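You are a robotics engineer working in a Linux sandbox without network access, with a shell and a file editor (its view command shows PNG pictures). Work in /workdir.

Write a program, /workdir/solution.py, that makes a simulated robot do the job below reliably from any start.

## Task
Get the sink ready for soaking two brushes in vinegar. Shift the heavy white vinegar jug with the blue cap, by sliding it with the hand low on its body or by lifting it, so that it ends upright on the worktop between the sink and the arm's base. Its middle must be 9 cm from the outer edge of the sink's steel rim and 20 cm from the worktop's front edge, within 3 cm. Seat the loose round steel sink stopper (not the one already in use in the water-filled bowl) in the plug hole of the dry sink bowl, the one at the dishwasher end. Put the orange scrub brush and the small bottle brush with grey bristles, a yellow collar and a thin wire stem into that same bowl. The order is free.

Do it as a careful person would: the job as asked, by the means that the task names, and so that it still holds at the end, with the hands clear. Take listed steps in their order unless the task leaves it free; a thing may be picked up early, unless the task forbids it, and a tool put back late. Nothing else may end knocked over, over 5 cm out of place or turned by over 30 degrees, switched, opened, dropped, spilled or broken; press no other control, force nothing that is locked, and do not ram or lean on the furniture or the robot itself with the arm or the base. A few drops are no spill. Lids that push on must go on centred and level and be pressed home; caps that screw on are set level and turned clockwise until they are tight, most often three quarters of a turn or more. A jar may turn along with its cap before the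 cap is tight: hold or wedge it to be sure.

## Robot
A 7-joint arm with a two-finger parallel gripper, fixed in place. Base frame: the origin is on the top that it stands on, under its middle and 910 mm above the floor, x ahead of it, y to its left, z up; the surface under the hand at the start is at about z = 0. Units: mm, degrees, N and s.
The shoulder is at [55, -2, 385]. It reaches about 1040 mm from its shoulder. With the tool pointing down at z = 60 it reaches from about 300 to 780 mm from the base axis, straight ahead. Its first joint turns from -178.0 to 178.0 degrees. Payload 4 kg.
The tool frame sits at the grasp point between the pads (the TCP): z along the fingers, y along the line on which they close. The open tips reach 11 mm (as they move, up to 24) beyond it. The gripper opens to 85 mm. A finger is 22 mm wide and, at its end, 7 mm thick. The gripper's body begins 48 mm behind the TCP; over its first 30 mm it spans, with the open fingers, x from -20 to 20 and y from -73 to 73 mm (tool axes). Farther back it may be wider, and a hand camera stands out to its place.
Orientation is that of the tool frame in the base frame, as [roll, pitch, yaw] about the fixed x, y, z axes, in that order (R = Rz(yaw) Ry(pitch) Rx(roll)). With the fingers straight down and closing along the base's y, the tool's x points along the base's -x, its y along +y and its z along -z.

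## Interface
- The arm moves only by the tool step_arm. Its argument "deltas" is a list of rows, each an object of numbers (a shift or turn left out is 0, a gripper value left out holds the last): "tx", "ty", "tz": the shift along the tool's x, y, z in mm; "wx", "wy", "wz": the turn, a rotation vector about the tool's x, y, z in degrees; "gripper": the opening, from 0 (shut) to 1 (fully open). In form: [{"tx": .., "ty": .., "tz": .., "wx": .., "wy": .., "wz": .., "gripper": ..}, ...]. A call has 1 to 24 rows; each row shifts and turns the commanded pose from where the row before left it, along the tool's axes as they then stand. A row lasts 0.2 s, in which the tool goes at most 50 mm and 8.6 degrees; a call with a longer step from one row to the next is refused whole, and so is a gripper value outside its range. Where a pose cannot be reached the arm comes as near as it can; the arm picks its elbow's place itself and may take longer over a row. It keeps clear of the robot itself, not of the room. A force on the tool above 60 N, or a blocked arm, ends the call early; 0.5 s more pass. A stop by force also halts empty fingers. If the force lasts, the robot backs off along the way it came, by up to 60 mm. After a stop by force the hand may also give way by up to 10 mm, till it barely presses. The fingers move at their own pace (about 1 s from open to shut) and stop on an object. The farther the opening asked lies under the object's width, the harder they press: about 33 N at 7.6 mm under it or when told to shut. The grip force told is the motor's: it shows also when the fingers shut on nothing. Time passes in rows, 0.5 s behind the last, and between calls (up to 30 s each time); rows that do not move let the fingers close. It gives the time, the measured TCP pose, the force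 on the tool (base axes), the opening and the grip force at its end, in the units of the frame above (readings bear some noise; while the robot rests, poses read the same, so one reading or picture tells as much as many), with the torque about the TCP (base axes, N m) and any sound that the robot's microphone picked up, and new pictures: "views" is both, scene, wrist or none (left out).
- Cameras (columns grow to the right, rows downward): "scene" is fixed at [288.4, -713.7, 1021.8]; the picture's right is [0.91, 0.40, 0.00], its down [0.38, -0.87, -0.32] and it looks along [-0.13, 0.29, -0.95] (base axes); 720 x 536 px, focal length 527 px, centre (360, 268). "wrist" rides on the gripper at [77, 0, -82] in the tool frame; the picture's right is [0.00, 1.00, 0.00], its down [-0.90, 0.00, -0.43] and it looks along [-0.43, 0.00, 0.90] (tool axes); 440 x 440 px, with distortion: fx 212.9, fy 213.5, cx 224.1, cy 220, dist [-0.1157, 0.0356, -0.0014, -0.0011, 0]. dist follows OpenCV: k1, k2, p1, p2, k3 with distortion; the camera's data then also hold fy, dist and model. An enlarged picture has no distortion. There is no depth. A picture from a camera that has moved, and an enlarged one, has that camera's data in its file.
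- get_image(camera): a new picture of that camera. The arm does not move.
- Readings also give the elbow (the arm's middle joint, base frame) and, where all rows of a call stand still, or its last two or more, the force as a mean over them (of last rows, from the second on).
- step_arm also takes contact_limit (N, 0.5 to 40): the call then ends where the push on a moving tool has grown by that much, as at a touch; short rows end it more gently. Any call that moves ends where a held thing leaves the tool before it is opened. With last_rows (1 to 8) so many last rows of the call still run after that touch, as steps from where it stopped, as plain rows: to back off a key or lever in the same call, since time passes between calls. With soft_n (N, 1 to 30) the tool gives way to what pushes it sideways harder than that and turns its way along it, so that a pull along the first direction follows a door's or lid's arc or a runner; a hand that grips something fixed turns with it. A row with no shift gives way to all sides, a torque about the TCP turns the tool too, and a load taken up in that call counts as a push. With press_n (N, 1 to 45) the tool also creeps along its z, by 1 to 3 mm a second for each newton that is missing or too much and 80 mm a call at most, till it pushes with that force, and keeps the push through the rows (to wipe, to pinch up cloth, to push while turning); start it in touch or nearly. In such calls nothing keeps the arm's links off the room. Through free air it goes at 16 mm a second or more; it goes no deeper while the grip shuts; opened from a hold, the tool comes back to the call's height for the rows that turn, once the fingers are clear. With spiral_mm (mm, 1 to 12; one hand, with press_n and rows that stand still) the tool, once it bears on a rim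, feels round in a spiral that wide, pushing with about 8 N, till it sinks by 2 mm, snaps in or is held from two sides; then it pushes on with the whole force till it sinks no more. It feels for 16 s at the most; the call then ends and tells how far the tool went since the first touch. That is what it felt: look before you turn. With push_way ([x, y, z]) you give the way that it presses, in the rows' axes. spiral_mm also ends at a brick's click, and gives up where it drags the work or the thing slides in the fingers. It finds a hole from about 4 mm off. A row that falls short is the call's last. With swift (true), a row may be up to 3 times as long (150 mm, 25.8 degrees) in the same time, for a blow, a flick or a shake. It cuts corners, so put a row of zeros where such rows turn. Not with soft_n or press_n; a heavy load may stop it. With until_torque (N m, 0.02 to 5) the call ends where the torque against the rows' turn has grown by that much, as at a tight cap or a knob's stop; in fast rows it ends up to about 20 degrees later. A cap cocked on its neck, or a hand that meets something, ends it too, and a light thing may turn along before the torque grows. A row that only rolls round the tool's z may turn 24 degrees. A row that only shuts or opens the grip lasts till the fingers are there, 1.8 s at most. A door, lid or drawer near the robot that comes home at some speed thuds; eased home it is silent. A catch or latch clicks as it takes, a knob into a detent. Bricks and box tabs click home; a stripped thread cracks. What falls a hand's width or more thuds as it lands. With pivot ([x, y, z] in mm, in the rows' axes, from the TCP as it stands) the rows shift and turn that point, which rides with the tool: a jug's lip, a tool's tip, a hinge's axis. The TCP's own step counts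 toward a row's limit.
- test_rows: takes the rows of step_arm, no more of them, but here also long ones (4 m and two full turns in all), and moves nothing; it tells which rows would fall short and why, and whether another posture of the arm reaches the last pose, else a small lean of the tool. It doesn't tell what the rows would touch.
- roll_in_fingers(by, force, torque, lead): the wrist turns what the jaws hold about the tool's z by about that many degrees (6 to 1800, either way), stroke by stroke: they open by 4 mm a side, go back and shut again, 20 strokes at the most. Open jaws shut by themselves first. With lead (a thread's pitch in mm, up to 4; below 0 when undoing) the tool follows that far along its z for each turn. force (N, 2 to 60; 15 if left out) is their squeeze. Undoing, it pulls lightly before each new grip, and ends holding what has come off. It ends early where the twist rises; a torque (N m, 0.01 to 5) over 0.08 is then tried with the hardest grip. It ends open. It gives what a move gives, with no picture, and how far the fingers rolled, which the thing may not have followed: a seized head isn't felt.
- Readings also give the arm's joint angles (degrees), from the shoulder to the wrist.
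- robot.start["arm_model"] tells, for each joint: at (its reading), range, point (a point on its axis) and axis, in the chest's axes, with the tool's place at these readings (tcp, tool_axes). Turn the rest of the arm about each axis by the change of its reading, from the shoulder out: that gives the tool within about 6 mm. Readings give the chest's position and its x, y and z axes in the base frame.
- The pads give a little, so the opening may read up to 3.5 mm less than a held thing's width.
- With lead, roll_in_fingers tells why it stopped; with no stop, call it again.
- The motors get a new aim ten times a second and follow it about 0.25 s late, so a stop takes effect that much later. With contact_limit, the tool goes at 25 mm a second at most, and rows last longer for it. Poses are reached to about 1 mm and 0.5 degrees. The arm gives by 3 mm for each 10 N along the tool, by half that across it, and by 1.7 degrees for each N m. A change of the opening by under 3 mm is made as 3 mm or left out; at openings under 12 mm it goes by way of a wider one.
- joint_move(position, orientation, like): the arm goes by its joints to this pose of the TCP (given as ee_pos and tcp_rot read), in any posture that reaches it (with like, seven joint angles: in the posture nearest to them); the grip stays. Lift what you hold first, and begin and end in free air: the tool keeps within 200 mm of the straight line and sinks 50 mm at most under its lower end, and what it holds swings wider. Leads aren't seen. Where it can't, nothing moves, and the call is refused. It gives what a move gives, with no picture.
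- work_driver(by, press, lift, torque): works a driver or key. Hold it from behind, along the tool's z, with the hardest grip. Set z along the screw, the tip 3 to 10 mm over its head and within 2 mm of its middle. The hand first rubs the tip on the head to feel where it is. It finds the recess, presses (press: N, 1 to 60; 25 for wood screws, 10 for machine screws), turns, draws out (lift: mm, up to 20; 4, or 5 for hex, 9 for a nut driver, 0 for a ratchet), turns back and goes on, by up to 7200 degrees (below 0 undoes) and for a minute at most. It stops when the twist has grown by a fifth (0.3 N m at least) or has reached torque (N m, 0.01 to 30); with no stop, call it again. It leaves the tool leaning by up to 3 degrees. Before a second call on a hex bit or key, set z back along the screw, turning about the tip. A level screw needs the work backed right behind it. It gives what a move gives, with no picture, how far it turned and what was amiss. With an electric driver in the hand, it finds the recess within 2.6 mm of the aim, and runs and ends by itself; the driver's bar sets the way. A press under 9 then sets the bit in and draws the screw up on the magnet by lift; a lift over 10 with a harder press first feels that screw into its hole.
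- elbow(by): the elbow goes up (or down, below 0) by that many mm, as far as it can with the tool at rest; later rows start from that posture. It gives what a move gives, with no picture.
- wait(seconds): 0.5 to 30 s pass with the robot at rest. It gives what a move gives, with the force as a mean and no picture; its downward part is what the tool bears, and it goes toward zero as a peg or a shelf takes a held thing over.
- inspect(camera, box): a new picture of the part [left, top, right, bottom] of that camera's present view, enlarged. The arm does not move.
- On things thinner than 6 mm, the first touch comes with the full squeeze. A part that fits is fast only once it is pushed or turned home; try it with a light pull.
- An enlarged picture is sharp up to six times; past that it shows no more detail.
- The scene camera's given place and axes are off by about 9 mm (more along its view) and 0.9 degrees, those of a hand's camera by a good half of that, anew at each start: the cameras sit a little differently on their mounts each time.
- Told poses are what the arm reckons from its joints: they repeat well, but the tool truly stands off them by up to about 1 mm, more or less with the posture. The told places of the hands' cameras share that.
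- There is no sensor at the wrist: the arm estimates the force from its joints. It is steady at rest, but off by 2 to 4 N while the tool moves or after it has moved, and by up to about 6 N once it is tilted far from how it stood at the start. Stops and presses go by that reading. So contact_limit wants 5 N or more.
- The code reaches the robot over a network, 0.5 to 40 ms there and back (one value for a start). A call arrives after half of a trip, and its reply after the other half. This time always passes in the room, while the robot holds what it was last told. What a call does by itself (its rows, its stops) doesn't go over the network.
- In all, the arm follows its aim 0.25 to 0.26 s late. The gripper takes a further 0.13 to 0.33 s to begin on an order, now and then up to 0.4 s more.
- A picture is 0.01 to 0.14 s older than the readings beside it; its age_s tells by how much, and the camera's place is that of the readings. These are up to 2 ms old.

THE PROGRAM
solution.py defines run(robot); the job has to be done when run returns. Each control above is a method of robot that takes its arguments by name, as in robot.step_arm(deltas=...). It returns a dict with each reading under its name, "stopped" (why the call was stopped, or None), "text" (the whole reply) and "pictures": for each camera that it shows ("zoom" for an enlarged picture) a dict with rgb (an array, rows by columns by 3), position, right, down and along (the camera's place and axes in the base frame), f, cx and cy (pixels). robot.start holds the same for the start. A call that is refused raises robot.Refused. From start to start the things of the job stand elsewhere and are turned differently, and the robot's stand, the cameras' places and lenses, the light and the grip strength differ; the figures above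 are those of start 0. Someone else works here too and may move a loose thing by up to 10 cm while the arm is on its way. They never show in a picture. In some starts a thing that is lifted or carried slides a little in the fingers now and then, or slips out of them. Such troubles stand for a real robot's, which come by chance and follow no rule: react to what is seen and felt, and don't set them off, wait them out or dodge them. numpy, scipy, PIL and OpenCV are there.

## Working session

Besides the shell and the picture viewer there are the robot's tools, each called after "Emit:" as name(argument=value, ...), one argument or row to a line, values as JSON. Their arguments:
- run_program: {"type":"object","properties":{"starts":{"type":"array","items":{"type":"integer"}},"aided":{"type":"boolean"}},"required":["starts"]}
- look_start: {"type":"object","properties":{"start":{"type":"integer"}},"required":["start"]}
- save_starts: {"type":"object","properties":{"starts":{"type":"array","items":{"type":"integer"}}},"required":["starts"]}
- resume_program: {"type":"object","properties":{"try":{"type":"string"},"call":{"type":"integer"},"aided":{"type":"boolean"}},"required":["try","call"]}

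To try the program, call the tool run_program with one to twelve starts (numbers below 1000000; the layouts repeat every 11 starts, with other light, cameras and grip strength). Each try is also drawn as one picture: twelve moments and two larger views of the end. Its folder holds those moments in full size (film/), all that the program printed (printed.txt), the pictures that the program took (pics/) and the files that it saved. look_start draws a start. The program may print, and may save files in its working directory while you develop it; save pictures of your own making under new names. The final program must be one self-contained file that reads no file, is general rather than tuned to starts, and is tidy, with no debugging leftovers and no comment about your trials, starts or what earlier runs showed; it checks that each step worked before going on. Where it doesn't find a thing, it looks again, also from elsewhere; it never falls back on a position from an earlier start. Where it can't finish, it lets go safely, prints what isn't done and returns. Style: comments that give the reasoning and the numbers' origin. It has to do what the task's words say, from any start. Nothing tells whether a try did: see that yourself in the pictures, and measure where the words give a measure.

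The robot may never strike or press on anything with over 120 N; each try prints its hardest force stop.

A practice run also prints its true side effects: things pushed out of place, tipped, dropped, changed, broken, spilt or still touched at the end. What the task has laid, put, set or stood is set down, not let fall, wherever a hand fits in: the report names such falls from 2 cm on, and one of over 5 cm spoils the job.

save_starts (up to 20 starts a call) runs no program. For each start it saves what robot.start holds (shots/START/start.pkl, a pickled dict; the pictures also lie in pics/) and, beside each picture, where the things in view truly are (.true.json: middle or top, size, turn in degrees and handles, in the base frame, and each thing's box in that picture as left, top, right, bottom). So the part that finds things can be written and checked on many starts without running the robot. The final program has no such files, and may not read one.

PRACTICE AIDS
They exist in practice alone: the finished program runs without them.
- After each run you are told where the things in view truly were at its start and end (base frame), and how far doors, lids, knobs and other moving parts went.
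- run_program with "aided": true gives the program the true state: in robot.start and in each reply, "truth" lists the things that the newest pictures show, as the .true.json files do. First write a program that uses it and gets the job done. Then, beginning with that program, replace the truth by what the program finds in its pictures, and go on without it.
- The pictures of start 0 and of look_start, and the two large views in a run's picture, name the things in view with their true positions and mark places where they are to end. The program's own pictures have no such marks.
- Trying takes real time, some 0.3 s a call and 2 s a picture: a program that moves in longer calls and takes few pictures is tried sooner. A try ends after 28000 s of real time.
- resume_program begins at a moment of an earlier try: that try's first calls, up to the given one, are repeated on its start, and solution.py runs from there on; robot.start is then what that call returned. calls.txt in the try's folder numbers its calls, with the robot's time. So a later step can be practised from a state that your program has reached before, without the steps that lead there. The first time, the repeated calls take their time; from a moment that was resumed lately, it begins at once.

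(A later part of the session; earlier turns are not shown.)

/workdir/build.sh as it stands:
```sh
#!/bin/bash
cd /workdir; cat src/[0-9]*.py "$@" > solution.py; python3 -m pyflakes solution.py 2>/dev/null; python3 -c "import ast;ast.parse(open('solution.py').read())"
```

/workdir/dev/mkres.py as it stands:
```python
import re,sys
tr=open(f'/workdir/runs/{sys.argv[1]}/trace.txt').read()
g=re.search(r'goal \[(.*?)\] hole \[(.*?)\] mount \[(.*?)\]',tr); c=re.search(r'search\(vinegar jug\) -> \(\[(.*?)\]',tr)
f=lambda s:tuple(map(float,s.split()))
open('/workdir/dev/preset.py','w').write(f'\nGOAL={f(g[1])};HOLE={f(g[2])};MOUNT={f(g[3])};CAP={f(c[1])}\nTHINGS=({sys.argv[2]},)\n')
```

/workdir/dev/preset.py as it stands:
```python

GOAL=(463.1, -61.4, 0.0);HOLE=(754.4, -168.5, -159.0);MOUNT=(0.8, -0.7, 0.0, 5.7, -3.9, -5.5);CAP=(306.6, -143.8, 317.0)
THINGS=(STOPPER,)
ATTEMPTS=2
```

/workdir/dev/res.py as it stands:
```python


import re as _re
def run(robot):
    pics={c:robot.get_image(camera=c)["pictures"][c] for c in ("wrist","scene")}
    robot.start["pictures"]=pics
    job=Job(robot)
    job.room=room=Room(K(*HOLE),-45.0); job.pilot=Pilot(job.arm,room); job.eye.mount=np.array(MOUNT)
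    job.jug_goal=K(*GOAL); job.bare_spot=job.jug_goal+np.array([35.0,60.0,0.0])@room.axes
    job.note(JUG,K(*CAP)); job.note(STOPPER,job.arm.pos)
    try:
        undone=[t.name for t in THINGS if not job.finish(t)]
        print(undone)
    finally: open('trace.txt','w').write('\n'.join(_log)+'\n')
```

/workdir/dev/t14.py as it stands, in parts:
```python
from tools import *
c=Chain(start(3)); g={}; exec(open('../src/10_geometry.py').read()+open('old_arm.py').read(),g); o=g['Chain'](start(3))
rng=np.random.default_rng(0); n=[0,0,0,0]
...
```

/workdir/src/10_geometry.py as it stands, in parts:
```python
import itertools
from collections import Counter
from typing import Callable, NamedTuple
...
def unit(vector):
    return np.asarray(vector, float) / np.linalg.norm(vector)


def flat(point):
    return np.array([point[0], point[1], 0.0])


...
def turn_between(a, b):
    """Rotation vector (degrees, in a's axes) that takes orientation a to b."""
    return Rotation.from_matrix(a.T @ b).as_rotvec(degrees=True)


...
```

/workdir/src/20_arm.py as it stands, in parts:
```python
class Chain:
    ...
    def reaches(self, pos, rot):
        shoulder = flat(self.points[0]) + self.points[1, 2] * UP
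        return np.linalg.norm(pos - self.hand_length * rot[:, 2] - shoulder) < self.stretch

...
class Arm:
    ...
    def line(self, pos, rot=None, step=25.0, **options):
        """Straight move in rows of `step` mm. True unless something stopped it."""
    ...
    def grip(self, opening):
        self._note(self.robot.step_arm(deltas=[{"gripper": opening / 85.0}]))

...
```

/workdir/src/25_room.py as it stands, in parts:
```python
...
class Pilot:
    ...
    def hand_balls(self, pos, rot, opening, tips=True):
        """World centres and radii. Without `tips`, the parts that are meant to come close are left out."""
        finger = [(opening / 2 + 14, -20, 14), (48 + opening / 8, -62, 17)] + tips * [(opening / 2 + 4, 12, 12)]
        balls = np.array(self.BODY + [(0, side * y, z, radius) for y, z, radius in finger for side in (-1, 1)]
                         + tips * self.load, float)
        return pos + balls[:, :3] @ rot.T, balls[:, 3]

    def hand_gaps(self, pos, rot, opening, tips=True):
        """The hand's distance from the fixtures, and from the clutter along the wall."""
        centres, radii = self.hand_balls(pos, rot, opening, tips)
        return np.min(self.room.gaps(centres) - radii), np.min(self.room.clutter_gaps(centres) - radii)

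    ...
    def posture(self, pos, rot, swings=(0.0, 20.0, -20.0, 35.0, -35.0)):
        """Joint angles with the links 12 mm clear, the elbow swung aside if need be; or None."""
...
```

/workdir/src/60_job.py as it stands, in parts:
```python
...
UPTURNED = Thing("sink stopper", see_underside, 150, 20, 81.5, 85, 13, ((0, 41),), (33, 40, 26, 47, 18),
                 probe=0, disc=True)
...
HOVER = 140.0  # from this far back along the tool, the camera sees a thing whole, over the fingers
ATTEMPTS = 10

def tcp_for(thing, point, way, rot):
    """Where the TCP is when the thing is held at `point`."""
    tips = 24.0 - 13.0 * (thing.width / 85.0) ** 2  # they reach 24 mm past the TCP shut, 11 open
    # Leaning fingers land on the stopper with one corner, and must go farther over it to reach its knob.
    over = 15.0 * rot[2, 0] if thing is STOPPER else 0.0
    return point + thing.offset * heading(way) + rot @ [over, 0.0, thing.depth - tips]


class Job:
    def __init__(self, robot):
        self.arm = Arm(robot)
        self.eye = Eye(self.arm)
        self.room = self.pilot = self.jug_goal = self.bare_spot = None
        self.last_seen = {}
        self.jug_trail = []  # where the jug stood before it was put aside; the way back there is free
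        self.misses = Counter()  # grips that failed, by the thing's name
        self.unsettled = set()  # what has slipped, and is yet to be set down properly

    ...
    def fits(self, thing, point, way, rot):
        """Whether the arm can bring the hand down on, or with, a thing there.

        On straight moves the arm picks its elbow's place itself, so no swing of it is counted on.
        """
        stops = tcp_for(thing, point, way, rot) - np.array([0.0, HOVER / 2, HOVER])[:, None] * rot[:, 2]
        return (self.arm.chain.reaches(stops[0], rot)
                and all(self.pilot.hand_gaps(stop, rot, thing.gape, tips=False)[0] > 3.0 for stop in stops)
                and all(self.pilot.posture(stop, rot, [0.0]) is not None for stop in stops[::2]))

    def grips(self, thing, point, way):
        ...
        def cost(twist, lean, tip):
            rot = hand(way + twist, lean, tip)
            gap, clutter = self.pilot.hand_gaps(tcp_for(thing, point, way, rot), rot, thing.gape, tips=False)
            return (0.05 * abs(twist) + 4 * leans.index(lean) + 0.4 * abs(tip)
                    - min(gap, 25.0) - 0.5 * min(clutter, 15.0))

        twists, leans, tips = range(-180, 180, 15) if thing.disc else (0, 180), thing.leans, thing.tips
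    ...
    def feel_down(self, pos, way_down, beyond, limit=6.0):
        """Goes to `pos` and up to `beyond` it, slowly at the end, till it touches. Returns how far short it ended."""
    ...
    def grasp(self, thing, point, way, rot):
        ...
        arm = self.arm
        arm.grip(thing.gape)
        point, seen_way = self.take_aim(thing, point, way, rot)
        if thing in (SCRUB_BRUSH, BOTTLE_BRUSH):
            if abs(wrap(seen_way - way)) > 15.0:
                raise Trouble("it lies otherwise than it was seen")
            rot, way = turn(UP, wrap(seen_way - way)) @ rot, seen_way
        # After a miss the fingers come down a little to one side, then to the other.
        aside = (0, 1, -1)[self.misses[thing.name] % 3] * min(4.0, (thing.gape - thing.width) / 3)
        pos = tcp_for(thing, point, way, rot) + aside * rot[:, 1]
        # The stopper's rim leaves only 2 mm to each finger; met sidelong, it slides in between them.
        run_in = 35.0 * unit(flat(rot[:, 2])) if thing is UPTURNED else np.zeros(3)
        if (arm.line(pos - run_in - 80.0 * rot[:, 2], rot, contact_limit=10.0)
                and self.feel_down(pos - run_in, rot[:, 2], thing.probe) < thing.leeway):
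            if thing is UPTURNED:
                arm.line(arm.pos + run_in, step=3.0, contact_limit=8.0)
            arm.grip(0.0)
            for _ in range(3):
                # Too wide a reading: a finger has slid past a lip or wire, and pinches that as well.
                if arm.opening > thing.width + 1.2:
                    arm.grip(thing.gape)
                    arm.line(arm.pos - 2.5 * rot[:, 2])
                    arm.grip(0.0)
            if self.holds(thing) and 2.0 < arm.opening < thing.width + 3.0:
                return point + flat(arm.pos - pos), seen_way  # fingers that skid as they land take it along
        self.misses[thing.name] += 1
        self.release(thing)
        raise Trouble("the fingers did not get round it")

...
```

View /workdir/pics/m126b.png

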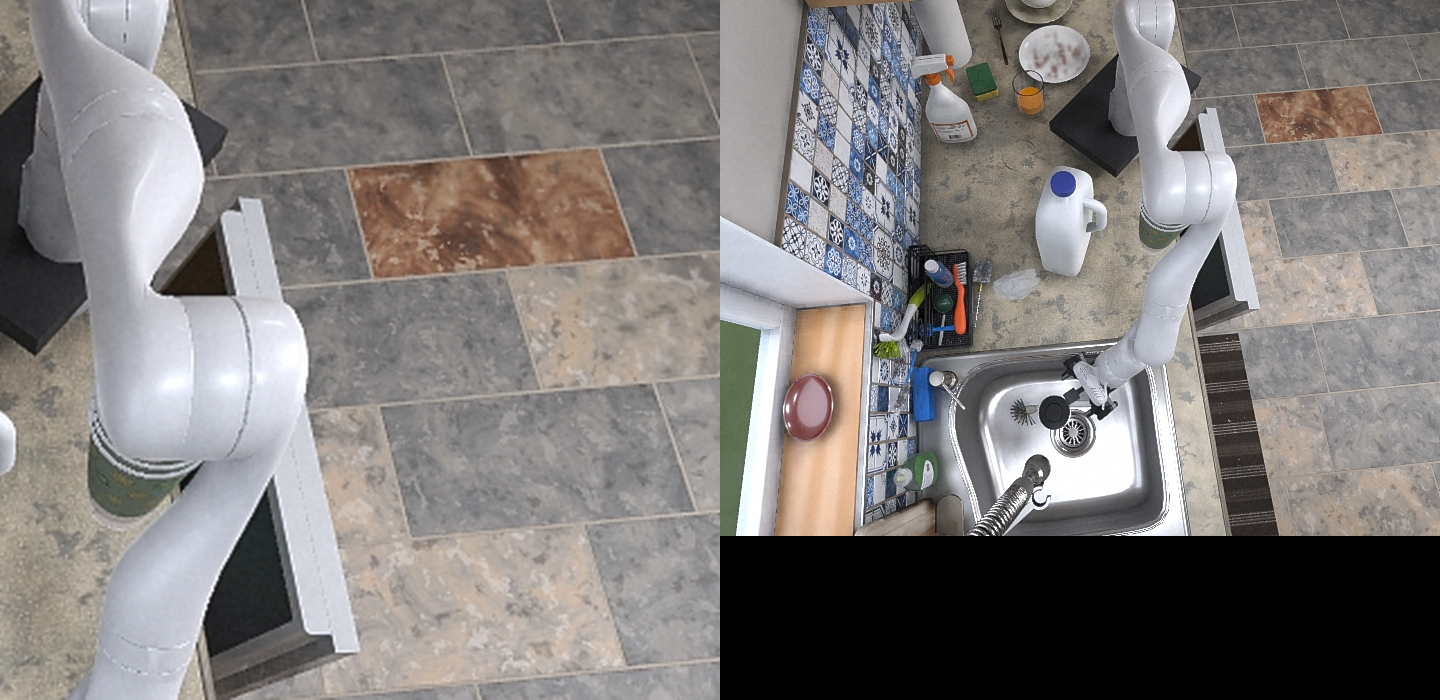

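View /workdir/pics/m124.png

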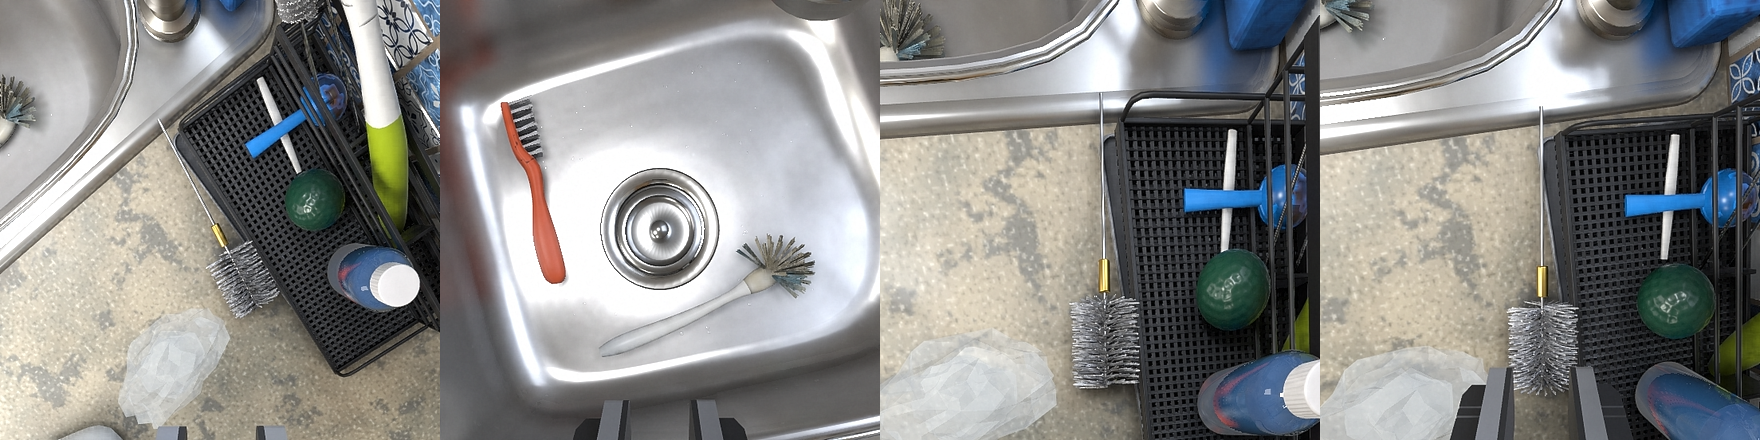

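```bash
cd /workdir; python3 - <<'E'
import re
p='src/60_job.py'; s=open(p).read()
def rep(a,b):
    global s
    assert s.count(a)==1,(s.count(a),a); s=s.replace(a,b)
rep('''class Job:
''','''def run_in(thing, rot):
    """The last, level stretch to the grip. The upturned stopper's rim leaves only 2 mm to each finger;
    met sidelong, it slides in between them."""
    return 35.0 * unit(flat(rot[:, 2])) if thing is UPTURNED else np.zeros(3)


class Job:
''')
rep('''        self.misses = Counter()  # grips that failed, by the thing's name
''','''        self.misses = defaultdict(list)  # the tool's orientations in grips that failed, by the thing's name
''')
rep('''        stops = tcp_for(thing, point, way, rot) - np.array([0.0, HOVER / 2, HOVER])[:, None] * rot[:, 2]
        return (self.arm.chain.reaches(stops[0], rot)
                and all(self.pilot.hand_gaps(stop, rot, thing.gape, tips=False)[0] > 3.0 for stop in stops)
                and all(self.pilot.posture(stop, rot, [0.0]) is not None for stop in stops[::2]))
''','''        pos = tcp_for(thing, point, way, rot)
        stops = [pos, *(pos - run_in(thing, rot) - back * rot[:, 2] for back in np.linspace(0.0, HOVER, 6)[1:])]
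        return (self.arm.chain.reaches(pos, rot)
                and all(self.pilot.hand_gaps(stop, rot, thing.gape, tips=False)[0] > 3.0 for stop in stops)
                and all(self.pilot.posture(stop, rot, [0.0]) is not None for stop in (pos, stops[-1])))
''')
rep('''            return (0.05 * abs(twist) + 4 * leans.index(lean) + 0.4 * abs(tip)
                    - min(gap, 25.0) - 0.5 * min(clutter, 15.0))
''','''            # A round thing can be taken from any side, so a side from which it was missed is given up.
            missed = thing.disc * sum(np.linalg.norm(turn_between(rot, old)) < 20.0 for old in self.misses[thing.name])
            return (0.05 * abs(twist) + 4 * leans.index(lean) + 0.4 * abs(tip) + 20.0 * missed
                    - min(gap, 25.0) - 0.5 * min(clutter, 15.0))
''')
rep('(0, 1, -1)[self.misses[thing.name] % 3]','(0, 1, -1)[len(self.misses[thing.name]) % 3]')
rep('''        # The stopper's rim leaves only 2 mm to each finger; met sidelong, it slides in between them.
        run_in = 35.0 * unit(flat(rot[:, 2])) if thing is UPTURNED else np.zeros(3)
        if (arm.line(pos - run_in - 80.0 * rot[:, 2], rot, contact_limit=10.0)
                and self.feel_down(pos - run_in, rot[:, 2], thing.probe) < thing.leeway):
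            if thing is UPTURNED:
                arm.line(arm.pos + run_in, step=3.0, contact_limit=8.0)
''','''        landing = pos - run_in(thing, rot)
        if (arm.line(landing - 80.0 * rot[:, 2], rot, contact_limit=10.0)
                and self.feel_down(landing, rot[:, 2], thing.probe) < thing.leeway):
            if thing is UPTURNED:
                arm.line(arm.pos + run_in(thing, rot), step=3.0, contact_limit=8.0)
''')
rep("self.misses[thing.name] += 1","self.misses[thing.name].append(rot)")
rep("ATTEMPTS = 10","ATTEMPTS = 14")
open(p,'w').write(s)
p='src/10_geometry.py'; s=open(p).read()
rep('import Counter','import defaultdict'); open(p,'w').write(s)
p='src/25_room.py'; s=open(p).read()
rep("finger = [(opening / 2 + 14, -20, 14), (48 + opening / 8, -62, 17)] + tips * [(opening / 2 + 4, 12, 12)]",
"finger = [(opening / 2 + 14, -20, 14), (33 + opening / 3, -42, 16), (48 + opening / 8, -62, 17)]\n        finger += tips * [(opening / 2 + 4, 12, 12)]")
open(p,'w').write(s)
E
python3 dev/mkres.py 045_start126 STOPPER; ./build.sh dev/dbg.py dev/preset.py dev/res.py
```

```text
(no output)
```

Emit:
resume_program(
  try="045_start126",
  call=54,
)

```text
start 126: the program ran to its end; ended at 508 s after 193 calls; force stops 0; side effects: stopper right was dropped, not set down; picture: runs/048_start126/film.png
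truly, at the start (base frame, mm): cleaning vinegar jug middle [146.0, -312.0, 157.0], turned 24.0 degrees; sink-side worktop top [293.0, -364.0, 0.0], turned 135.0 degrees; sink stopper middle [174.0, -543.0, 14.0], turned -38.0 degrees; right plug hole top [416.0, -650.0, -176.0], turned 135.0 degrees; bottle brush middle [45.0, -542.0, 15.0], turned 126.0 degrees; right sink bowl top [411.0, -672.0, -159.0], turned 135.0 degrees; scrub brush middle [25.0, -584.0, 27.0], turned 135.0 degrees; big plastic cup middle [280.0, -175.0, 142.0], turned 180.0 degrees; big plastic cup middle [280.0, -175.0, 122.0], turned 112.0 degrees; big plastic cup middle [280.0, -175.0, 103.0], turned 135.0 degrees; vinegar jug cap middle [125.0, -317.0, 309.0], turned 24.0 degrees
truly, at the end (base frame, mm): cleaning vinegar jug middle [146.0, -312.0, 157.0], turned 24.0 degrees; sink-side worktop top [293.0, -364.0, 0.0], turned 135.0 degrees; sink stopper middle [416.0, -652.0, -162.0], turned -129.0 degrees; right plug hole top [416.0, -650.0, -176.0], turned 135.0 degrees; bottle brush middle [45.0, -542.0, 15.0], turned 126.0 degrees; right sink bowl top [411.0, -672.0, -159.0], turned 135.0 degrees; scrub brush middle [25.0, -584.0, 27.0], turned 135.0 degrees; pull-down spray head middle [401.0, -726.0, 198.0], slid to -0.0 (shut 0.0, open 60.0); pot brush middle [341.0, -633.0, -140.0], turned -131.0 degrees; crumpled plastic wrap middle [101.0, -476.0, 19.0]; soap dispenser pump middle [134.0, -738.0, 62.0], slid to -0.0 (shut 0.0, open 14.0); foam sponge middle [114.0, -787.0, 26.0]; plastic cleaning pick middle [43.0, -664.0, 20.0], turned 127.0 degrees; spout brush middle [69.0, -731.0, 106.0], turned -47.0 degrees; dish soap bottle middle [223.0, -890.0, 78.0], turned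 141.0 degrees; straw brush middle [33.0, -721.0, 89.0], turned -47.0 degrees
truly, parts that move: pull-down spray head slides from 0 (shut) to 60 (open) mm: -0 at the start, -0 to -0 on the way, -0 at the end; soap dispenser pump slides from 0 (shut) to 14 (open) mm: -0 at the start, -0 to -0 on the way, -0 at the end; tap heat collar turns from 0 (shut) to 60 (open) degrees: 0 at the start, 0 to 0 on the way, 0 at the end
The sink stopper: it is no longer where it was seen.
[]
```

```bash
cd /workdir; cut -c1-170 runs/048_start126/trace.txt
```

```text
stopper_is_seated() -> False aim [ 754.4 -168.5 -159. ] cpu1
search(sink stopper) -> ([ 701.1 -211.3 -145. ], -62.0)  cpu1
plan(sink stopper) -> (hand(-122,33,-0), [498.1  -1.4  20. ], hand(-122,33,-0))  cpu0
take_aim(sink stopper) -> ([ 698.7 -206.4 -139. ], -61.5)  cpu1
feel_down([ 690.9 -172.8 -139.8]) -> -0.6 F[-0.5 -0.1  1. ] w85.0 el[462.  11. 368.] cpu0
  shut w81.5 at [ 699.6 -206.9 -140.1]
feel_down([498.2  -1.9  18.9]) -> 1.5 F[-1.3  0.4  0.6] w81.5 el[382. 193. 583.] cpu0
stopper_is_seated() -> False aim [ 754.4 -168.5 -159. ] cpu1
search(sink stopper) -> ([498.6 -10.4  14. ], -46.5)  cpu1
  shut w0.0 at [440.7  -0.6 340.1]
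feel_down([504.7 -35.8  36.1]) -> -6.1 F[-1.1 -0.8  0.6] w0.0 el[391. 152. 594.] cpu0
take_aim(sink stopper) !! it is no longer where it was seen 
turn_over([498.6 -10.4  20. ]) !! it is no longer where it was seen 
stopper_is_seated() -> False aim [ 754.4 -168.5 -159. ] cpu1
search(sink stopper) -> ([475.3  37.   14. ], -41.0)  cpu1
  shut w0.0 at [440.7  -8.9 340.9]
feel_down([473.5  63.1  36.1]) -> 1.4 F[-0.1  0.9  3.3] w0.0 el[382. -92. 594.] cpu0
take_aim(sink stopper) -> ([479.   27.9  20. ], -41.7)  cpu0
feel_down([481.5  -6.4  19.2]) -> -0.3 F[ 0.4 -1.6  2. ] w85.0 el[ 373. -145.  566.] cpu0
  shut w80.7 at [479.3  28.7  19.1]
feel_down([498.1  -2.2  41.4]) -> 1.7 F[-2.3  0.5  0. ] w80.7 el[395. 214. 538.] cpu0
turn_over([475.3  37.   20. ]) -> None  cpu1
stopper_is_seated() -> False aim [ 754.4 -168.5 -159. ] cpu1
search(sink stopper) -> ([508.1 -64.6  14. ], -51.7)  cpu0
plan(sink stopper) -> (hand(-127,33,-0), [498.1  -1.4  20. ], hand(-127,33,-0))  cpu0
take_aim(sink stopper) -> ([504.2 -60.1  20. ], -51.8)  cpu0
feel_down([499.2 -26.   19.2]) -> -0.8 F[-1.7  0.3  0.8] w85.0 el[394. 166. 581.] cpu0
  shut w79.2 at [503.5 -60.7  18.8]
feel_down([498.2  -1.9  18.8]) -> -0.0 F[-2.   0.6 -0.2] w78.8 el[386. 187. 579.] cpu0
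stopper_is_seated() -> False aim [ 754.4 -168.5 -159. ] cpu1
search(sink stopper) -> ([498.   -4.8  14. ], -46.2)  cpu0
  shut w0.0 at [440.3  -0.4 340.5]
feel_down([504.3 -30.2  36.1]) -> -1.2 F[-1.4 -2.   1.2] w0.0 el[387. 155. 599.] cpu0
take_aim(sink stopper) -> ([489.6  -3.4  20. ], -45.4)  cpu0
feel_down([481.4  30.1  19.2]) -> 1.4 F[-1.   0.1  0.7] w85.0 el[369. 218. 584.] cpu0
  shut w80.7 at [489.9  -2.4  19.7]
feel_down([498.1  -1.6  41.4]) -> 0.6 F[-2.3  0.8  1.3] w80.7 el[395. 214. 537.] cpu0
turn_over([498.   -4.8  20. ]) -> None  cpu1
stopper_is_seated() -> False aim [ 754.4 -168.5 -159. ] cpu1
search(sink stopper) -> ([500.5  26.8  14. ], -42.0)  cpu1
plan(sink stopper) -> (hand(-12,18,-0), [ 754.4 -168.5 -162. ], hand(-57,18,-0))  cpu0
take_aim(sink stopper) -> ([498.3  24.4  14. ], -42.1)  cpu2
feel_down([495.6  22.6  39.2]) -> 1.1 F[-0.8 -1.5  2.7] w27.7 el[ 347. -114.  630.] cpu0
  shut w16.4 at [495.4  22.9  41. ]
feel_down([ 751.2 -167.8 -135. ]) -> 6.3 F[-0.6  1.3  1.9] w16.4 el[443. -86. 387.] cpu0
stopper_is_seated() -> False aim [ 753.2 -166.3 -159. ] cpu1
search(sink stopper) -> ([ 758.8 -172.4 -161. ], -57.7)  cpu0
plan(sink stopper) -> (hand(-58,18,-0), [ 753.2 -166.3 -162. ], hand(-58,18,-0))  cpu0
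take_aim(sink stopper) -> ([ 756.3 -174.3 -161. ], -58.1)  cpu1
feel_down([ 753.1 -173.6 -135.8]) -> 7.6 F[-1.1  0.3  1.9] w28.1 el[443. -88. 386.] cpu0
  shut w16.4 at [ 753.1 -169.4 -125. ]
feel_down([ 750.  -165.5 -126. ]) -> -3.2 F[-0.6  0.1  2. ] w16.0 el[444. -83. 387.] cpu0
stopper_is_seated() -> True aim [ 752.7 -165.8 -159. ] cpu1
```

```bash
cd /workdir; ls runs/048_start126; python3 dev/mkres.py 045_start126 STOPPER; echo "ATTEMPTS=1" >> dev/preset.py; ./build.sh dev/dbg.py dev/preset.py dev/res.py; grep -n "" runs/048_start126/calls.txt | sed -n '54,60p;100,110p'
```

```text
calls.txt
film
film.png
pics
printed.txt
solution.py
trace.txt
54:54 108.8 s joint_move
55:55 108.8 s get_image
56:56 108.8 s get_image
57:57 111.0 s joint_move
58:58 111.0 s inspect
59:59 113.6 s joint_move
60:60 113.6 s inspect
100:100 208.6 s step_arm
101:101 210.5 s joint_move
102:102 210.5 s inspect
103:103 212.3 s joint_move
104:104 212.3 s inspect
105:105 216.9 s joint_move
106:106 221.4 s joint_move
107:107 221.4 s inspect
108:108 224.1 s joint_move
109:109 225.8 s joint_move
110:110 225.8 s inspect
```

Emit:
resume_program(
  try="045_start126",
  call=54,
)

```text
start 126: the program ran to its end; ended at 190 s after 38 calls; force stops 0; side effects: stopper right tipped; picture: runs/049_start126/film.png
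truly, at the start (base frame, mm): cleaning vinegar jug middle [146.0, -312.0, 157.0], turned 24.0 degrees; sink-side worktop top [293.0, -364.0, 0.0], turned 135.0 degrees; sink stopper middle [174.0, -543.0, 14.0], turned -38.0 degrees; right plug hole top [416.0, -650.0, -176.0], turned 135.0 degrees; bottle brush middle [45.0, -542.0, 15.0], turned 126.0 degrees; right sink bowl top [411.0, -672.0, -159.0], turned 135.0 degrees; scrub brush middle [25.0, -584.0, 27.0], turned 135.0 degrees; big plastic cup middle [280.0, -175.0, 142.0], turned 180.0 degrees; big plastic cup middle [280.0, -175.0, 122.0], turned 112.0 degrees; big plastic cup middle [280.0, -175.0, 103.0], turned 135.0 degrees; vinegar jug cap middle [125.0, -317.0, 309.0], turned 24.0 degrees
truly, at the end (base frame, mm): cleaning vinegar jug middle [146.0, -312.0, 157.0], turned 24.0 degrees; sink-side worktop top [293.0, -364.0, 0.0], turned 135.0 degrees; sink stopper middle [348.0, -358.0, 14.0], turned -157.0 degrees; right plug hole top [416.0, -650.0, -176.0], turned 135.0 degrees; bottle brush middle [45.0, -542.0, 15.0], turned 126.0 degrees; right sink bowl top [411.0, -672.0, -159.0], turned 135.0 degrees; scrub brush middle [25.0, -584.0, 27.0], turned 135.0 degrees; vinegar jug cap middle [125.0, -317.0, 309.0], turned 24.0 degrees; big plastic cup middle [280.0, -175.0, 142.0], turned 180.0 degrees; big plastic cup middle [280.0, -175.0, 122.0], turned 112.0 degrees; big plastic cup middle [280.0, -175.0, 103.0], turned 135.0 degrees; crumpled plastic wrap middle [101.0, -476.0, 19.0]; pull-down spray head middle [401.0, -726.0, 198.0], slid to -0.0 (shut 0.0, open 60.0)
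truly, parts that move: pull-down spray head slides from 0 (shut) to 60 (open) mm: -0 at the start, -0 to -0 on the way, -0 at the end; soap dispenser pump slides from 0 (shut) to 14 (open) mm: -0 at the start, -0 to -0 on the way, -0 at the end; tap heat collar turns from 0 (shut) to 60 (open) degrees: 0 at the start, 0 to 0 on the way, 0 at the end
['sink stopper']
```

```bash
cd /workdir; awk 'NR>54{printf "%s:%s ",$1,substr($4,1,1)}' runs/048_start126/calls.txt; echo; echo 'def run(robot):
    robot.wait(seconds=1)' > solution.py
```

```text
55:g 56:g 57:j 58:i 59:j 60:i 61:i 62:s 63:j 64:j 65:j 66:i 67:j 68:j 69:i 70:s 71:s 72:s 73:s 74:s 75:s 76:j 77:j 78:j 79:j 80:j 81:j 82:s 83:s 84:s 85:s 86:s 87:j 88:j 89:i 90:j 91:j 92:i 93:i 94:s 95:j 96:j 97:s 98:s 99:s 100:s 101:j 102:i 103:j 104:i 105:j 106:j 107:i 108:j 109:j 110:i 111:i 112:s 113:j 114:j 115:s 116:s 117:s 118:s 119:j 120:j 121:i 122:j 123:i 124:s 125:s 126:s 127:s 128:s 129:s 130:j 131:j 132:j 133:j 134:s 135:s 136:s 137:s 138:s 139:j 140:j 141:j 142:i 143:j 144:j 145:i 146:i 147:s 148:j 149:j 150:i 151:j 152:i 153:s 154:s 155:s 156:s 157:s 158:s 159:j 160:s 161:s 162:s 163:s 164:s 165:j 166:j 167:i 168:j 169:j 170:i 171:i 172:s 173:j 174:j 175:s 176:s 177:s 178:s 179:j 180:i 181:j 182:i 183:s 184:s 185:s 186:s 187:s 188:s 189:j 190:j 191:s 192:s 193:s 194:s 195:s 196:j 197:j 198:j 199:i 200:j 201:j 202:i 203:i 204:s 205:j 206:i 207:j 208:i 209:s 210:s 211:s 212:s 213:s 214:j 215:j 216:j 217:s 218:s 219:s 220:s 221:s 222:j 223:j 224:i 225:j 226:i 227:i 228:s 229:j 230:i 231:j 232:i 233:s 234:s 235:s 236:s 237:s 238:j 239:s 240:s 241:s 242:s 243:s 244:j 245:j 246:j 247:i 
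```

Emit:
resume_program(
  try="048_start126",
  call=136,
)

```text
start 126: the program ran to its end; ended at 289 s after 1 calls; force stops 0; side effects: stopper right tipped; stopper right is still touched; picture: runs/050_start126/film.png
truly, at the start (base frame, mm): cleaning vinegar jug middle [146.0, -312.0, 157.0], turned 24.0 degrees; sink-side worktop top [293.0, -364.0, 0.0], turned 135.0 degrees; sink stopper middle [174.0, -543.0, 14.0], turned -38.0 degrees; right plug hole top [416.0, -650.0, -176.0], turned 135.0 degrees; bottle brush middle [45.0, -542.0, 15.0], turned 126.0 degrees; right sink bowl top [411.0, -672.0, -159.0], turned 135.0 degrees; scrub brush middle [25.0, -584.0, 27.0], turned 135.0 degrees; big plastic cup middle [280.0, -175.0, 142.0], turned 180.0 degrees; big plastic cup middle [280.0, -175.0, 122.0], turned 112.0 degrees; big plastic cup middle [280.0, -175.0, 103.0], turned 135.0 degrees; vinegar jug cap middle [125.0, -317.0, 309.0], turned 24.0 degrees
truly, at the end (base frame, mm): cleaning vinegar jug middle [146.0, -312.0, 157.0], turned 24.0 degrees; sink-side worktop top [293.0, -364.0, 0.0], turned 135.0 degrees; sink stopper middle [349.0, -357.0, 40.0], turned 146.0 degrees; right plug hole top [416.0, -650.0, -176.0], turned 135.0 degrees; bottle brush middle [45.0, -542.0, 15.0], turned 126.0 degrees; right sink bowl top [411.0, -672.0, -159.0], turned 135.0 degrees; scrub brush middle [25.0, -584.0, 27.0], turned 135.0 degrees; big plastic cup middle [280.0, -175.0, 103.0], turned 135.0 degrees; big plastic cup middle [280.0, -175.0, 122.0], turned 112.0 degrees; big plastic cup middle [280.0, -175.0, 142.0], turned 180.0 degrees; crumpled plastic wrap middle [101.0, -476.0, 19.0]; vinegar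 jug cap middle [125.0, -317.0, 309.0], turned 24.0 degrees; pot brush middle [341.0, -633.0, -140.0], turned -131.0 degrees; pull-down spray head middle [401.0, -726.0, 198.0], slid to -0.0 (shut 0.0, open 60.0); golf ball middle [8.0, -617.0, 39.0], turned 135.0 degrees; sink caddy middle [-5.0, -610.0, 48.0], turned 135.0 degrees
truly, parts that move: pull-down spray head slides from 0 (shut) to 60 (open) mm: -0 at the start, -0 to -0 on the way, -0 at the end; soap dispenser pump slides from 0 (shut) to 14 (open) mm: -0 at the start, -0 to -0 on the way, -0 at the end; tap heat collar turns from 0 (shut) to 60 (open) degrees: 0 at the start, 0 to 0 on the way, 0 at the end
```

Emit:
resume_program(
  try="048_start126",
  call=145,
)

```text
start 126: the program ran to its end; ended at 303 s after 1 calls; force stops 0; side effects: stopper right tipped; picture: runs/051_start126/film.png
truly, at the start (base frame, mm): cleaning vinegar jug middle [146.0, -312.0, 157.0], turned 24.0 degrees; sink-side worktop top [293.0, -364.0, 0.0], turned 135.0 degrees; sink stopper middle [174.0, -543.0, 14.0], turned -38.0 degrees; right plug hole top [416.0, -650.0, -176.0], turned 135.0 degrees; bottle brush middle [45.0, -542.0, 15.0], turned 126.0 degrees; right sink bowl top [411.0, -672.0, -159.0], turned 135.0 degrees; scrub brush middle [25.0, -584.0, 27.0], turned 135.0 degrees; big plastic cup middle [280.0, -175.0, 142.0], turned 180.0 degrees; big plastic cup middle [280.0, -175.0, 122.0], turned 112.0 degrees; big plastic cup middle [280.0, -175.0, 103.0], turned 135.0 degrees; vinegar jug cap middle [125.0, -317.0, 309.0], turned 24.0 degrees
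truly, at the end (base frame, mm): cleaning vinegar jug middle [146.0, -312.0, 157.0], turned 24.0 degrees; sink-side worktop top [293.0, -364.0, 0.0], turned 135.0 degrees; sink stopper middle [313.0, -397.0, 14.0], turned -167.0 degrees; right plug hole top [416.0, -650.0, -176.0], turned 135.0 degrees; bottle brush middle [45.0, -542.0, 15.0], turned 126.0 degrees; right sink bowl top [411.0, -672.0, -159.0], turned 135.0 degrees; scrub brush middle [25.0, -584.0, 27.0], turned 135.0 degrees; vinegar jug cap middle [125.0, -317.0, 309.0], turned 24.0 degrees; big plastic cup middle [280.0, -175.0, 142.0], turned 180.0 degrees; big plastic cup middle [280.0, -175.0, 122.0], turned 112.0 degrees; big plastic cup middle [280.0, -175.0, 103.0], turned 135.0 degrees; crumpled plastic wrap middle [101.0, -476.0, 19.0]; pull-down spray head middle [401.0, -726.0, 198.0], slid to -0.0 (shut 0.0, open 60.0)
truly, parts that move: pull-down spray head slides from 0 (shut) to 60 (open) mm: -0 at the start, -0 to -0 on the way, -0 at the end; soap dispenser pump slides from 0 (shut) to 14 (open) mm: -0 at the start, -0 to -0 on the way, -0 at the end
```

Emit:
resume_program(
  try="048_start126",
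  call=203,
)

```text
start 126: the program ran to its end; ended at 430 s after 1 calls; force stops 0; side effects: none; picture: runs/052_start126/film.png
truly, at the start (base frame, mm): cleaning vinegar jug middle [146.0, -312.0, 157.0], turned 24.0 degrees; sink-side worktop top [293.0, -364.0, 0.0], turned 135.0 degrees; sink stopper middle [174.0, -543.0, 14.0], turned -38.0 degrees; right plug hole top [416.0, -650.0, -176.0], turned 135.0 degrees; bottle brush middle [45.0, -542.0, 15.0], turned 126.0 degrees; right sink bowl top [411.0, -672.0, -159.0], turned 135.0 degrees; scrub brush middle [25.0, -584.0, 27.0], turned 135.0 degrees; big plastic cup middle [280.0, -175.0, 142.0], turned 180.0 degrees; big plastic cup middle [280.0, -175.0, 122.0], turned 112.0 degrees; big plastic cup middle [280.0, -175.0, 103.0], turned 135.0 degrees; vinegar jug cap middle [125.0, -317.0, 309.0], turned 24.0 degrees
truly, at the end (base frame, mm): cleaning vinegar jug middle [146.0, -312.0, 157.0], turned 24.0 degrees; sink-side worktop top [293.0, -364.0, 0.0], turned 135.0 degrees; sink stopper middle [388.0, -321.0, 14.0], turned -75.0 degrees; right plug hole top [416.0, -650.0, -176.0], turned 135.0 degrees; bottle brush middle [45.0, -542.0, 15.0], turned 126.0 degrees; right sink bowl top [411.0, -672.0, -159.0], turned 135.0 degrees; scrub brush middle [25.0, -584.0, 27.0], turned 135.0 degrees; vinegar jug cap middle [125.0, -317.0, 309.0], turned 24.0 degrees; big plastic cup middle [280.0, -175.0, 142.0], turned 180.0 degrees; big plastic cup middle [280.0, -175.0, 122.0], turned 112.0 degrees; big plastic cup middle [280.0, -175.0, 103.0], turned 135.0 degrees; crumpled plastic wrap middle [101.0, -476.0, 19.0]; pull-down spray head middle [401.0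, -726.0, 198.0], slid to -0.0 (shut 0.0, open 60.0)
truly, parts that move: pull-down spray head slides from 0 (shut) to 60 (open) mm: -0 at the start, -0 to -0 on the way, -0 at the end; soap dispenser pump slides from 0 (shut) to 14 (open) mm: -0 at the start, -0 to -0 on the way, -0 at the end
```

Emit:
resume_program(
  try="048_start126",
  call=227,
  aided=true,
)

```text
start 126: the program ran to its end; ended at 476 s after 1 calls; force stops 0; side effects: none; picture: runs/053_start126/film.png
truly, at the start (base frame, mm): cleaning vinegar jug middle [146.0, -312.0, 157.0], turned 24.0 degrees; sink-side worktop top [293.0, -364.0, 0.0], turned 135.0 degrees; sink stopper middle [174.0, -543.0, 14.0], turned -38.0 degrees; right plug hole top [416.0, -650.0, -176.0], turned 135.0 degrees; bottle brush middle [45.0, -542.0, 15.0], turned 126.0 degrees; right sink bowl top [411.0, -672.0, -159.0], turned 135.0 degrees; scrub brush middle [25.0, -584.0, 27.0], turned 135.0 degrees; big plastic cup middle [280.0, -175.0, 142.0], turned 180.0 degrees; big plastic cup middle [280.0, -175.0, 122.0], turned 112.0 degrees; big plastic cup middle [280.0, -175.0, 103.0], turned 135.0 degrees; vinegar jug cap middle [125.0, -317.0, 309.0], turned 24.0 degrees
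truly, at the end (base frame, mm): cleaning vinegar jug middle [146.0, -312.0, 157.0], turned 24.0 degrees; sink stopper middle [388.0, -323.0, 14.0], turned -75.0 degrees; right plug hole top [416.0, -650.0, -176.0], turned 135.0 degrees; bottle brush middle [45.0, -542.0, 15.0], turned 126.0 degrees; right sink bowl top [411.0, -672.0, -159.0], turned 135.0 degrees; scrub brush middle [25.0, -584.0, 27.0], turned 135.0 degrees; pull-down spray head middle [401.0, -726.0, 198.0], slid to -0.0 (shut 0.0, open 60.0); soap dispenser pump middle [134.0, -738.0, 62.0], slid to -0.0 (shut 0.0, open 14.0); crumpled plastic wrap middle [101.0, -476.0, 19.0]; spout brush middle [69.0, -731.0, 106.0], turned -47.0 degrees; pot brush middle [341.0, -633.0, -140.0], turned -131.0 degrees; dish soap cap middle [223.0, -890.0, 156.0], turned 141.0 degrees; straw brush middle [33.0, -721.0, 89.0], turned -47.0 degrees; dish brush middle [11.0, -680.0, 123.0], turned -45.0 degrees; foam sponge middle [114.0, -787.0, 26.0]; plastic cleaning pick middle [43.0, -664.0, 20.0], turned 127.0 degrees
truly, parts that move: pull-down spray head slides from 0 (shut) to 60 (open) mm: -0 at the start, -0 to -0 on the way, -0 at the end; soap dispenser pump slides from 0 (shut) to 14 (open) mm: -0 at the start, -0 to -0 on the way, -0 at the end; tap heat collar turns from 0 (shut) to 60 (open) degrees: 0 at the start, 0 to 0 on the way, 0 at the end
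```

Emit:
resume_program(
  try="048_start126",
  call=241,
)

```text
start 126: the program ran to its end; ended at 503 s after 1 calls; force stops 0; side effects: none; picture: runs/054_start126/film.png
truly, at the start (base frame, mm): cleaning vinegar jug middle [146.0, -312.0, 157.0], turned 24.0 degrees; sink-side worktop top [293.0, -364.0, 0.0], turned 135.0 degrees; sink stopper middle [174.0, -543.0, 14.0], turned -38.0 degrees; right plug hole top [416.0, -650.0, -176.0], turned 135.0 degrees; bottle brush middle [45.0, -542.0, 15.0], turned 126.0 degrees; right sink bowl top [411.0, -672.0, -159.0], turned 135.0 degrees; scrub brush middle [25.0, -584.0, 27.0], turned 135.0 degrees; big plastic cup middle [280.0, -175.0, 142.0], turned 180.0 degrees; big plastic cup middle [280.0, -175.0, 122.0], turned 112.0 degrees; big plastic cup middle [280.0, -175.0, 103.0], turned 135.0 degrees; vinegar jug cap middle [125.0, -317.0, 309.0], turned 24.0 degrees
truly, at the end (base frame, mm): cleaning vinegar jug middle [146.0, -312.0, 157.0], turned 24.0 degrees; sink stopper middle [388.0, -323.0, 14.0], turned -75.0 degrees; right plug hole top [416.0, -650.0, -176.0], turned 135.0 degrees; bottle brush middle [45.0, -542.0, 15.0], turned 126.0 degrees; right sink bowl top [411.0, -672.0, -159.0], turned 135.0 degrees; scrub brush middle [25.0, -584.0, 27.0], turned 135.0 degrees; pot brush middle [341.0, -633.0, -140.0], turned -131.0 degrees; pull-down spray head middle [401.0, -726.0, 198.0], slid to -0.0 (shut 0.0, open 60.0); soap dispenser pump middle [134.0, -738.0, 62.0], slid to -0.0 (shut 0.0, open 14.0); dish soap bottle middle [223.0, -890.0, 78.0], turned 141.0 degrees; foam sponge middle [114.0, -787.0, 26.0]; tap heat collar middle [343.0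, -946.0, 80.0], turned to 0.0 degrees (shut 0.0, open 60.0); crumpled plastic wrap middle [101.0, -476.0, 19.0]; plastic cleaning pick middle [43.0, -664.0, 20.0], turned 127.0 degrees; dish soap cap middle [223.0, -890.0, 156.0], turned 141.0 degrees; tea infuser middle [33.0, -670.0, 24.0], turned 45.0 degrees
truly, parts that move: pull-down spray head slides from 0 (shut) to 60 (open) mm: -0 at the start, -0 to -0 on the way, -0 at the end; soap dispenser pump slides from 0 (shut) to 14 (open) mm: -0 at the start, -0 to -0 on the way, -0 at the end; tap heat collar turns from 0 (shut) to 60 (open) degrees: 0 at the start, 0 to 0 on the way, 0 at the end
```

```bash
cd /workdir; python3 dev/mkres.py 045_start126 STOPPER; sed -i 's/HOLE=([^)]*)/HOLE=(753.5,-165.6,-159.0)/' dev/preset.py; cat dev/preset.py; ./build.sh dev/dbg.py dev/preset.py dev/res.py
```

```text
GOAL=(463.1, -61.4, 0.0);HOLE=(753.5,-165.6,-159.0);MOUNT=(0.8, -0.7, 0.0, 5.7, -3.9, -5.5);CAP=(306.6, -143.8, 317.0)
THINGS=(STOPPER,)
```

Emit:
resume_program(
  try="045_start126",
  call=54,
)

```text
start 126: the program ran to its end; ended at 421 s after 146 calls; force stops 0; side effects: stopper right was dropped, not set down; picture: runs/055_start126/film.png
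truly, at the start (base frame, mm): cleaning vinegar jug middle [146.0, -312.0, 157.0], turned 24.0 degrees; sink-side worktop top [293.0, -364.0, 0.0], turned 135.0 degrees; sink stopper middle [174.0, -543.0, 14.0], turned -38.0 degrees; right plug hole top [416.0, -650.0, -176.0], turned 135.0 degrees; bottle brush middle [45.0, -542.0, 15.0], turned 126.0 degrees; right sink bowl top [411.0, -672.0, -159.0], turned 135.0 degrees; scrub brush middle [25.0, -584.0, 27.0], turned 135.0 degrees; big plastic cup middle [280.0, -175.0, 142.0], turned 180.0 degrees; big plastic cup middle [280.0, -175.0, 122.0], turned 112.0 degrees; big plastic cup middle [280.0, -175.0, 103.0], turned 135.0 degrees; vinegar jug cap middle [125.0, -317.0, 309.0], turned 24.0 degrees
truly, at the end (base frame, mm): cleaning vinegar jug middle [146.0, -312.0, 157.0], turned 24.0 degrees; sink-side worktop top [293.0, -364.0, 0.0], turned 135.0 degrees; sink stopper middle [416.0, -650.0, -162.0], turned -127.0 degrees; right plug hole top [416.0, -650.0, -176.0], turned 135.0 degrees; bottle brush middle [45.0, -542.0, 15.0], turned 126.0 degrees; right sink bowl top [411.0, -672.0, -159.0], turned 135.0 degrees; scrub brush middle [25.0, -584.0, 27.0], turned 135.0 degrees; pull-down spray head middle [401.0, -726.0, 198.0], slid to -0.0 (shut 0.0, open 60.0); pot brush middle [341.0, -633.0, -140.0], turned -131.0 degrees; crumpled plastic wrap middle [101.0, -476.0, 19.0]; soap dispenser pump middle [134.0, -738.0, 62.0], slid to -0.0 (shut 0.0, open 14.0); foam sponge middle [114.0, -787.0, 26.0]; plastic cleaning pick middle [43.0, -664.0, 20.0], turned 127.0 degrees; spout brush middle [69.0, -731.0, 106.0], turned -47.0 degrees; dish soap bottle middle [223.0, -890.0, 78.0], turned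 141.0 degrees; dish soap cap middle [223.0, -890.0, 156.0], turned 141.0 degrees
truly, parts that move: pull-down spray head slides from 0 (shut) to 60 (open) mm: -0 at the start, -0 to -0 on the way, -0 at the end; soap dispenser pump slides from 0 (shut) to 14 (open) mm: -0 at the start, -0 to -0 on the way, -0 at the end; tap heat collar turns from 0 (shut) to 60 (open) degrees: 0 at the start, 0 to 0 on the way, 0 at the end
The sink stopper: it is no longer where it was seen.
[]
```

```bash
cd /workdir; cut -c1-150 runs/055_start126/trace.txt; ls runs | sed -n '1,400p' | awk -F_ '{print $1}' | uniq -c | awk '$1==1{printf "%s ",$2}'; echo; grep -l turn_over runs/*/trace.txt
```

```text
stopper_is_seated() -> False aim [ 753.5 -165.6 -159. ] cpu1
search(sink stopper) -> ([ 702.  -211.2 -145. ], -62.0)  cpu1
plan(sink stopper) -> (hand(-122,33,-0), [498.1  -1.4  20. ], hand(-122,33,-0))  cpu0
take_aim(sink stopper) -> ([ 699.6 -206.3 -139. ], -61.4)  cpu1
feel_down([ 691.8 -172.7 -139.8]) -> 0.4 F[-0.8  0.5  0.1] w85.0 el[461.   6. 370.] cpu0
  shut w81.5 at [ 699.8 -206.5 -138.6]
feel_down([498.2  -1.9  20.4]) -> 1.7 F[-1.6  0.   0.7] w80.7 el[381. 192. 585.] cpu0
stopper_is_seated() -> False aim [ 753.5 -165.6 -159. ] cpu1
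search(sink stopper) -> ([498.3  -8.4  14. ], -46.4)  cpu1
  shut w0.0 at [440.2  -0.4 340.4]
feel_down([504.5 -33.9  36.1]) -> -5.9 F[-1.8 -0.5 -0.3] w0.0 el[395. 135. 596.] cpu0
take_aim(sink stopper) !! it is no longer where it was seen 
turn_over([498.3  -8.4  20. ]) !! it is no longer where it was seen 
stopper_is_seated() -> False aim [ 753.5 -165.6 -159. ] cpu1
search(sink stopper) -> ([475.5  38.7  14. ], -40.8)  cpu0
  shut w0.0 at [440.5  -6.6 340.4]
feel_down([473.5  64.8  36.1]) -> 0.7 F[0.6 1.2 2.6] w0.0 el[383. -91. 592.] cpu0
take_aim(sink stopper) -> ([478.8  29.1  20. ], -41.5)  cpu0
feel_down([481.3  -5.3  19.2]) -> 0.1 F[ 1.3 -0.1  3.3] w85.0 el[ 372. -146.  567.] cpu0
  shut w80.7 at [478.4  28.4  19.8]
feel_down([498.1  -1.5  41.5]) -> 3.5 F[-2.2  0.4  0.7] w80.7 el[393. 215. 540.] cpu0
turn_over([475.5  38.7  20. ]) -> None  cpu1
stopper_is_seated() -> False aim [ 753.5 -165.6 -159. ] cpu1
search(sink stopper) -> ([499.4 -54.1  14. ], -51.1)  cpu1
  shut w0.0 at [440.4  -1.1 340.5]
feel_down([503.4 -79.9  36.1]) -> 0.4 F[-1.6  0.3  1.5] w0.0 el[397. 115. 599.] cpu0
take_aim(sink stopper) -> ([496.4 -47.   20. ], -50.4)  cpu0
feel_down([491.1 -13.   19.2]) -> 0.4 F[-2.1 -0.1 -0.7] w85.0 el[391. 169. 585.] cpu0
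  shut w80.7 at [497.1 -47.4  19.7]
feel_down([498.1  -1.6  41.4]) -> -1.4 F[-1.9  1.3 -0.4] w80.7 el[397. 212. 535.] cpu0
turn_over([499.4 -54.1  20. ]) -> None  cpu1
stopper_is_seated() -> False aim [ 753.5 -165.6 -159. ] cpu1
search(sink stopper) -> ([499.7  41.1  14. ], -40.4)  cpu1
plan(sink stopper) -> (hand(-10,18,-0), [ 753.5 -165.6 -162. ], hand(-55,18,-0))  cpu0
take_aim(sink stopper) -> ([499.1  38.4  14. ], -40.6)  cpu1
feel_down([496.4  36.5  39.2]) -> 0.7 F[-0.5  0.5  3.8] w28.5 el[ 353. -101.  630.] cpu0
  shut w16.0 at [495.2  37.5  40.9]
feel_down([ 750.1 -165.  -135.1]) -> 12.2 F[-1.5 -0.6  2.4] w15.6 el[443. -85. 394.] cpu0
feel_down([ 750.1 -165.  -135.1]) -> 12.0 F[-0.8 -0.1  1.2] w15.2 el[443. -85. 394.] cpu0
stopper_is_seated() -> True aim [ 753.6 -165.8 -159. ] cpu1
002 004 005 006 011 013 014 015 020 023 025 026 027 028 029 030 031 032 033 034 035 036 037 038 039 040 043 044 046 047 048 049 050 051 052 053 054 055 
runs/027_start20/trace.txt
runs/028_start20/trace.txt
runs/030_start37/trace.txt
runs/033_start32/trace.txt
runs/034_start32/trace.txt
runs/035_start32/trace.txt
runs/038_start32/trace.txt
runs/039_start20/trace.txt
runs/040_start37/trace.txt
runs/048_start126/trace.txt
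runs/055_start126/trace.txt
```

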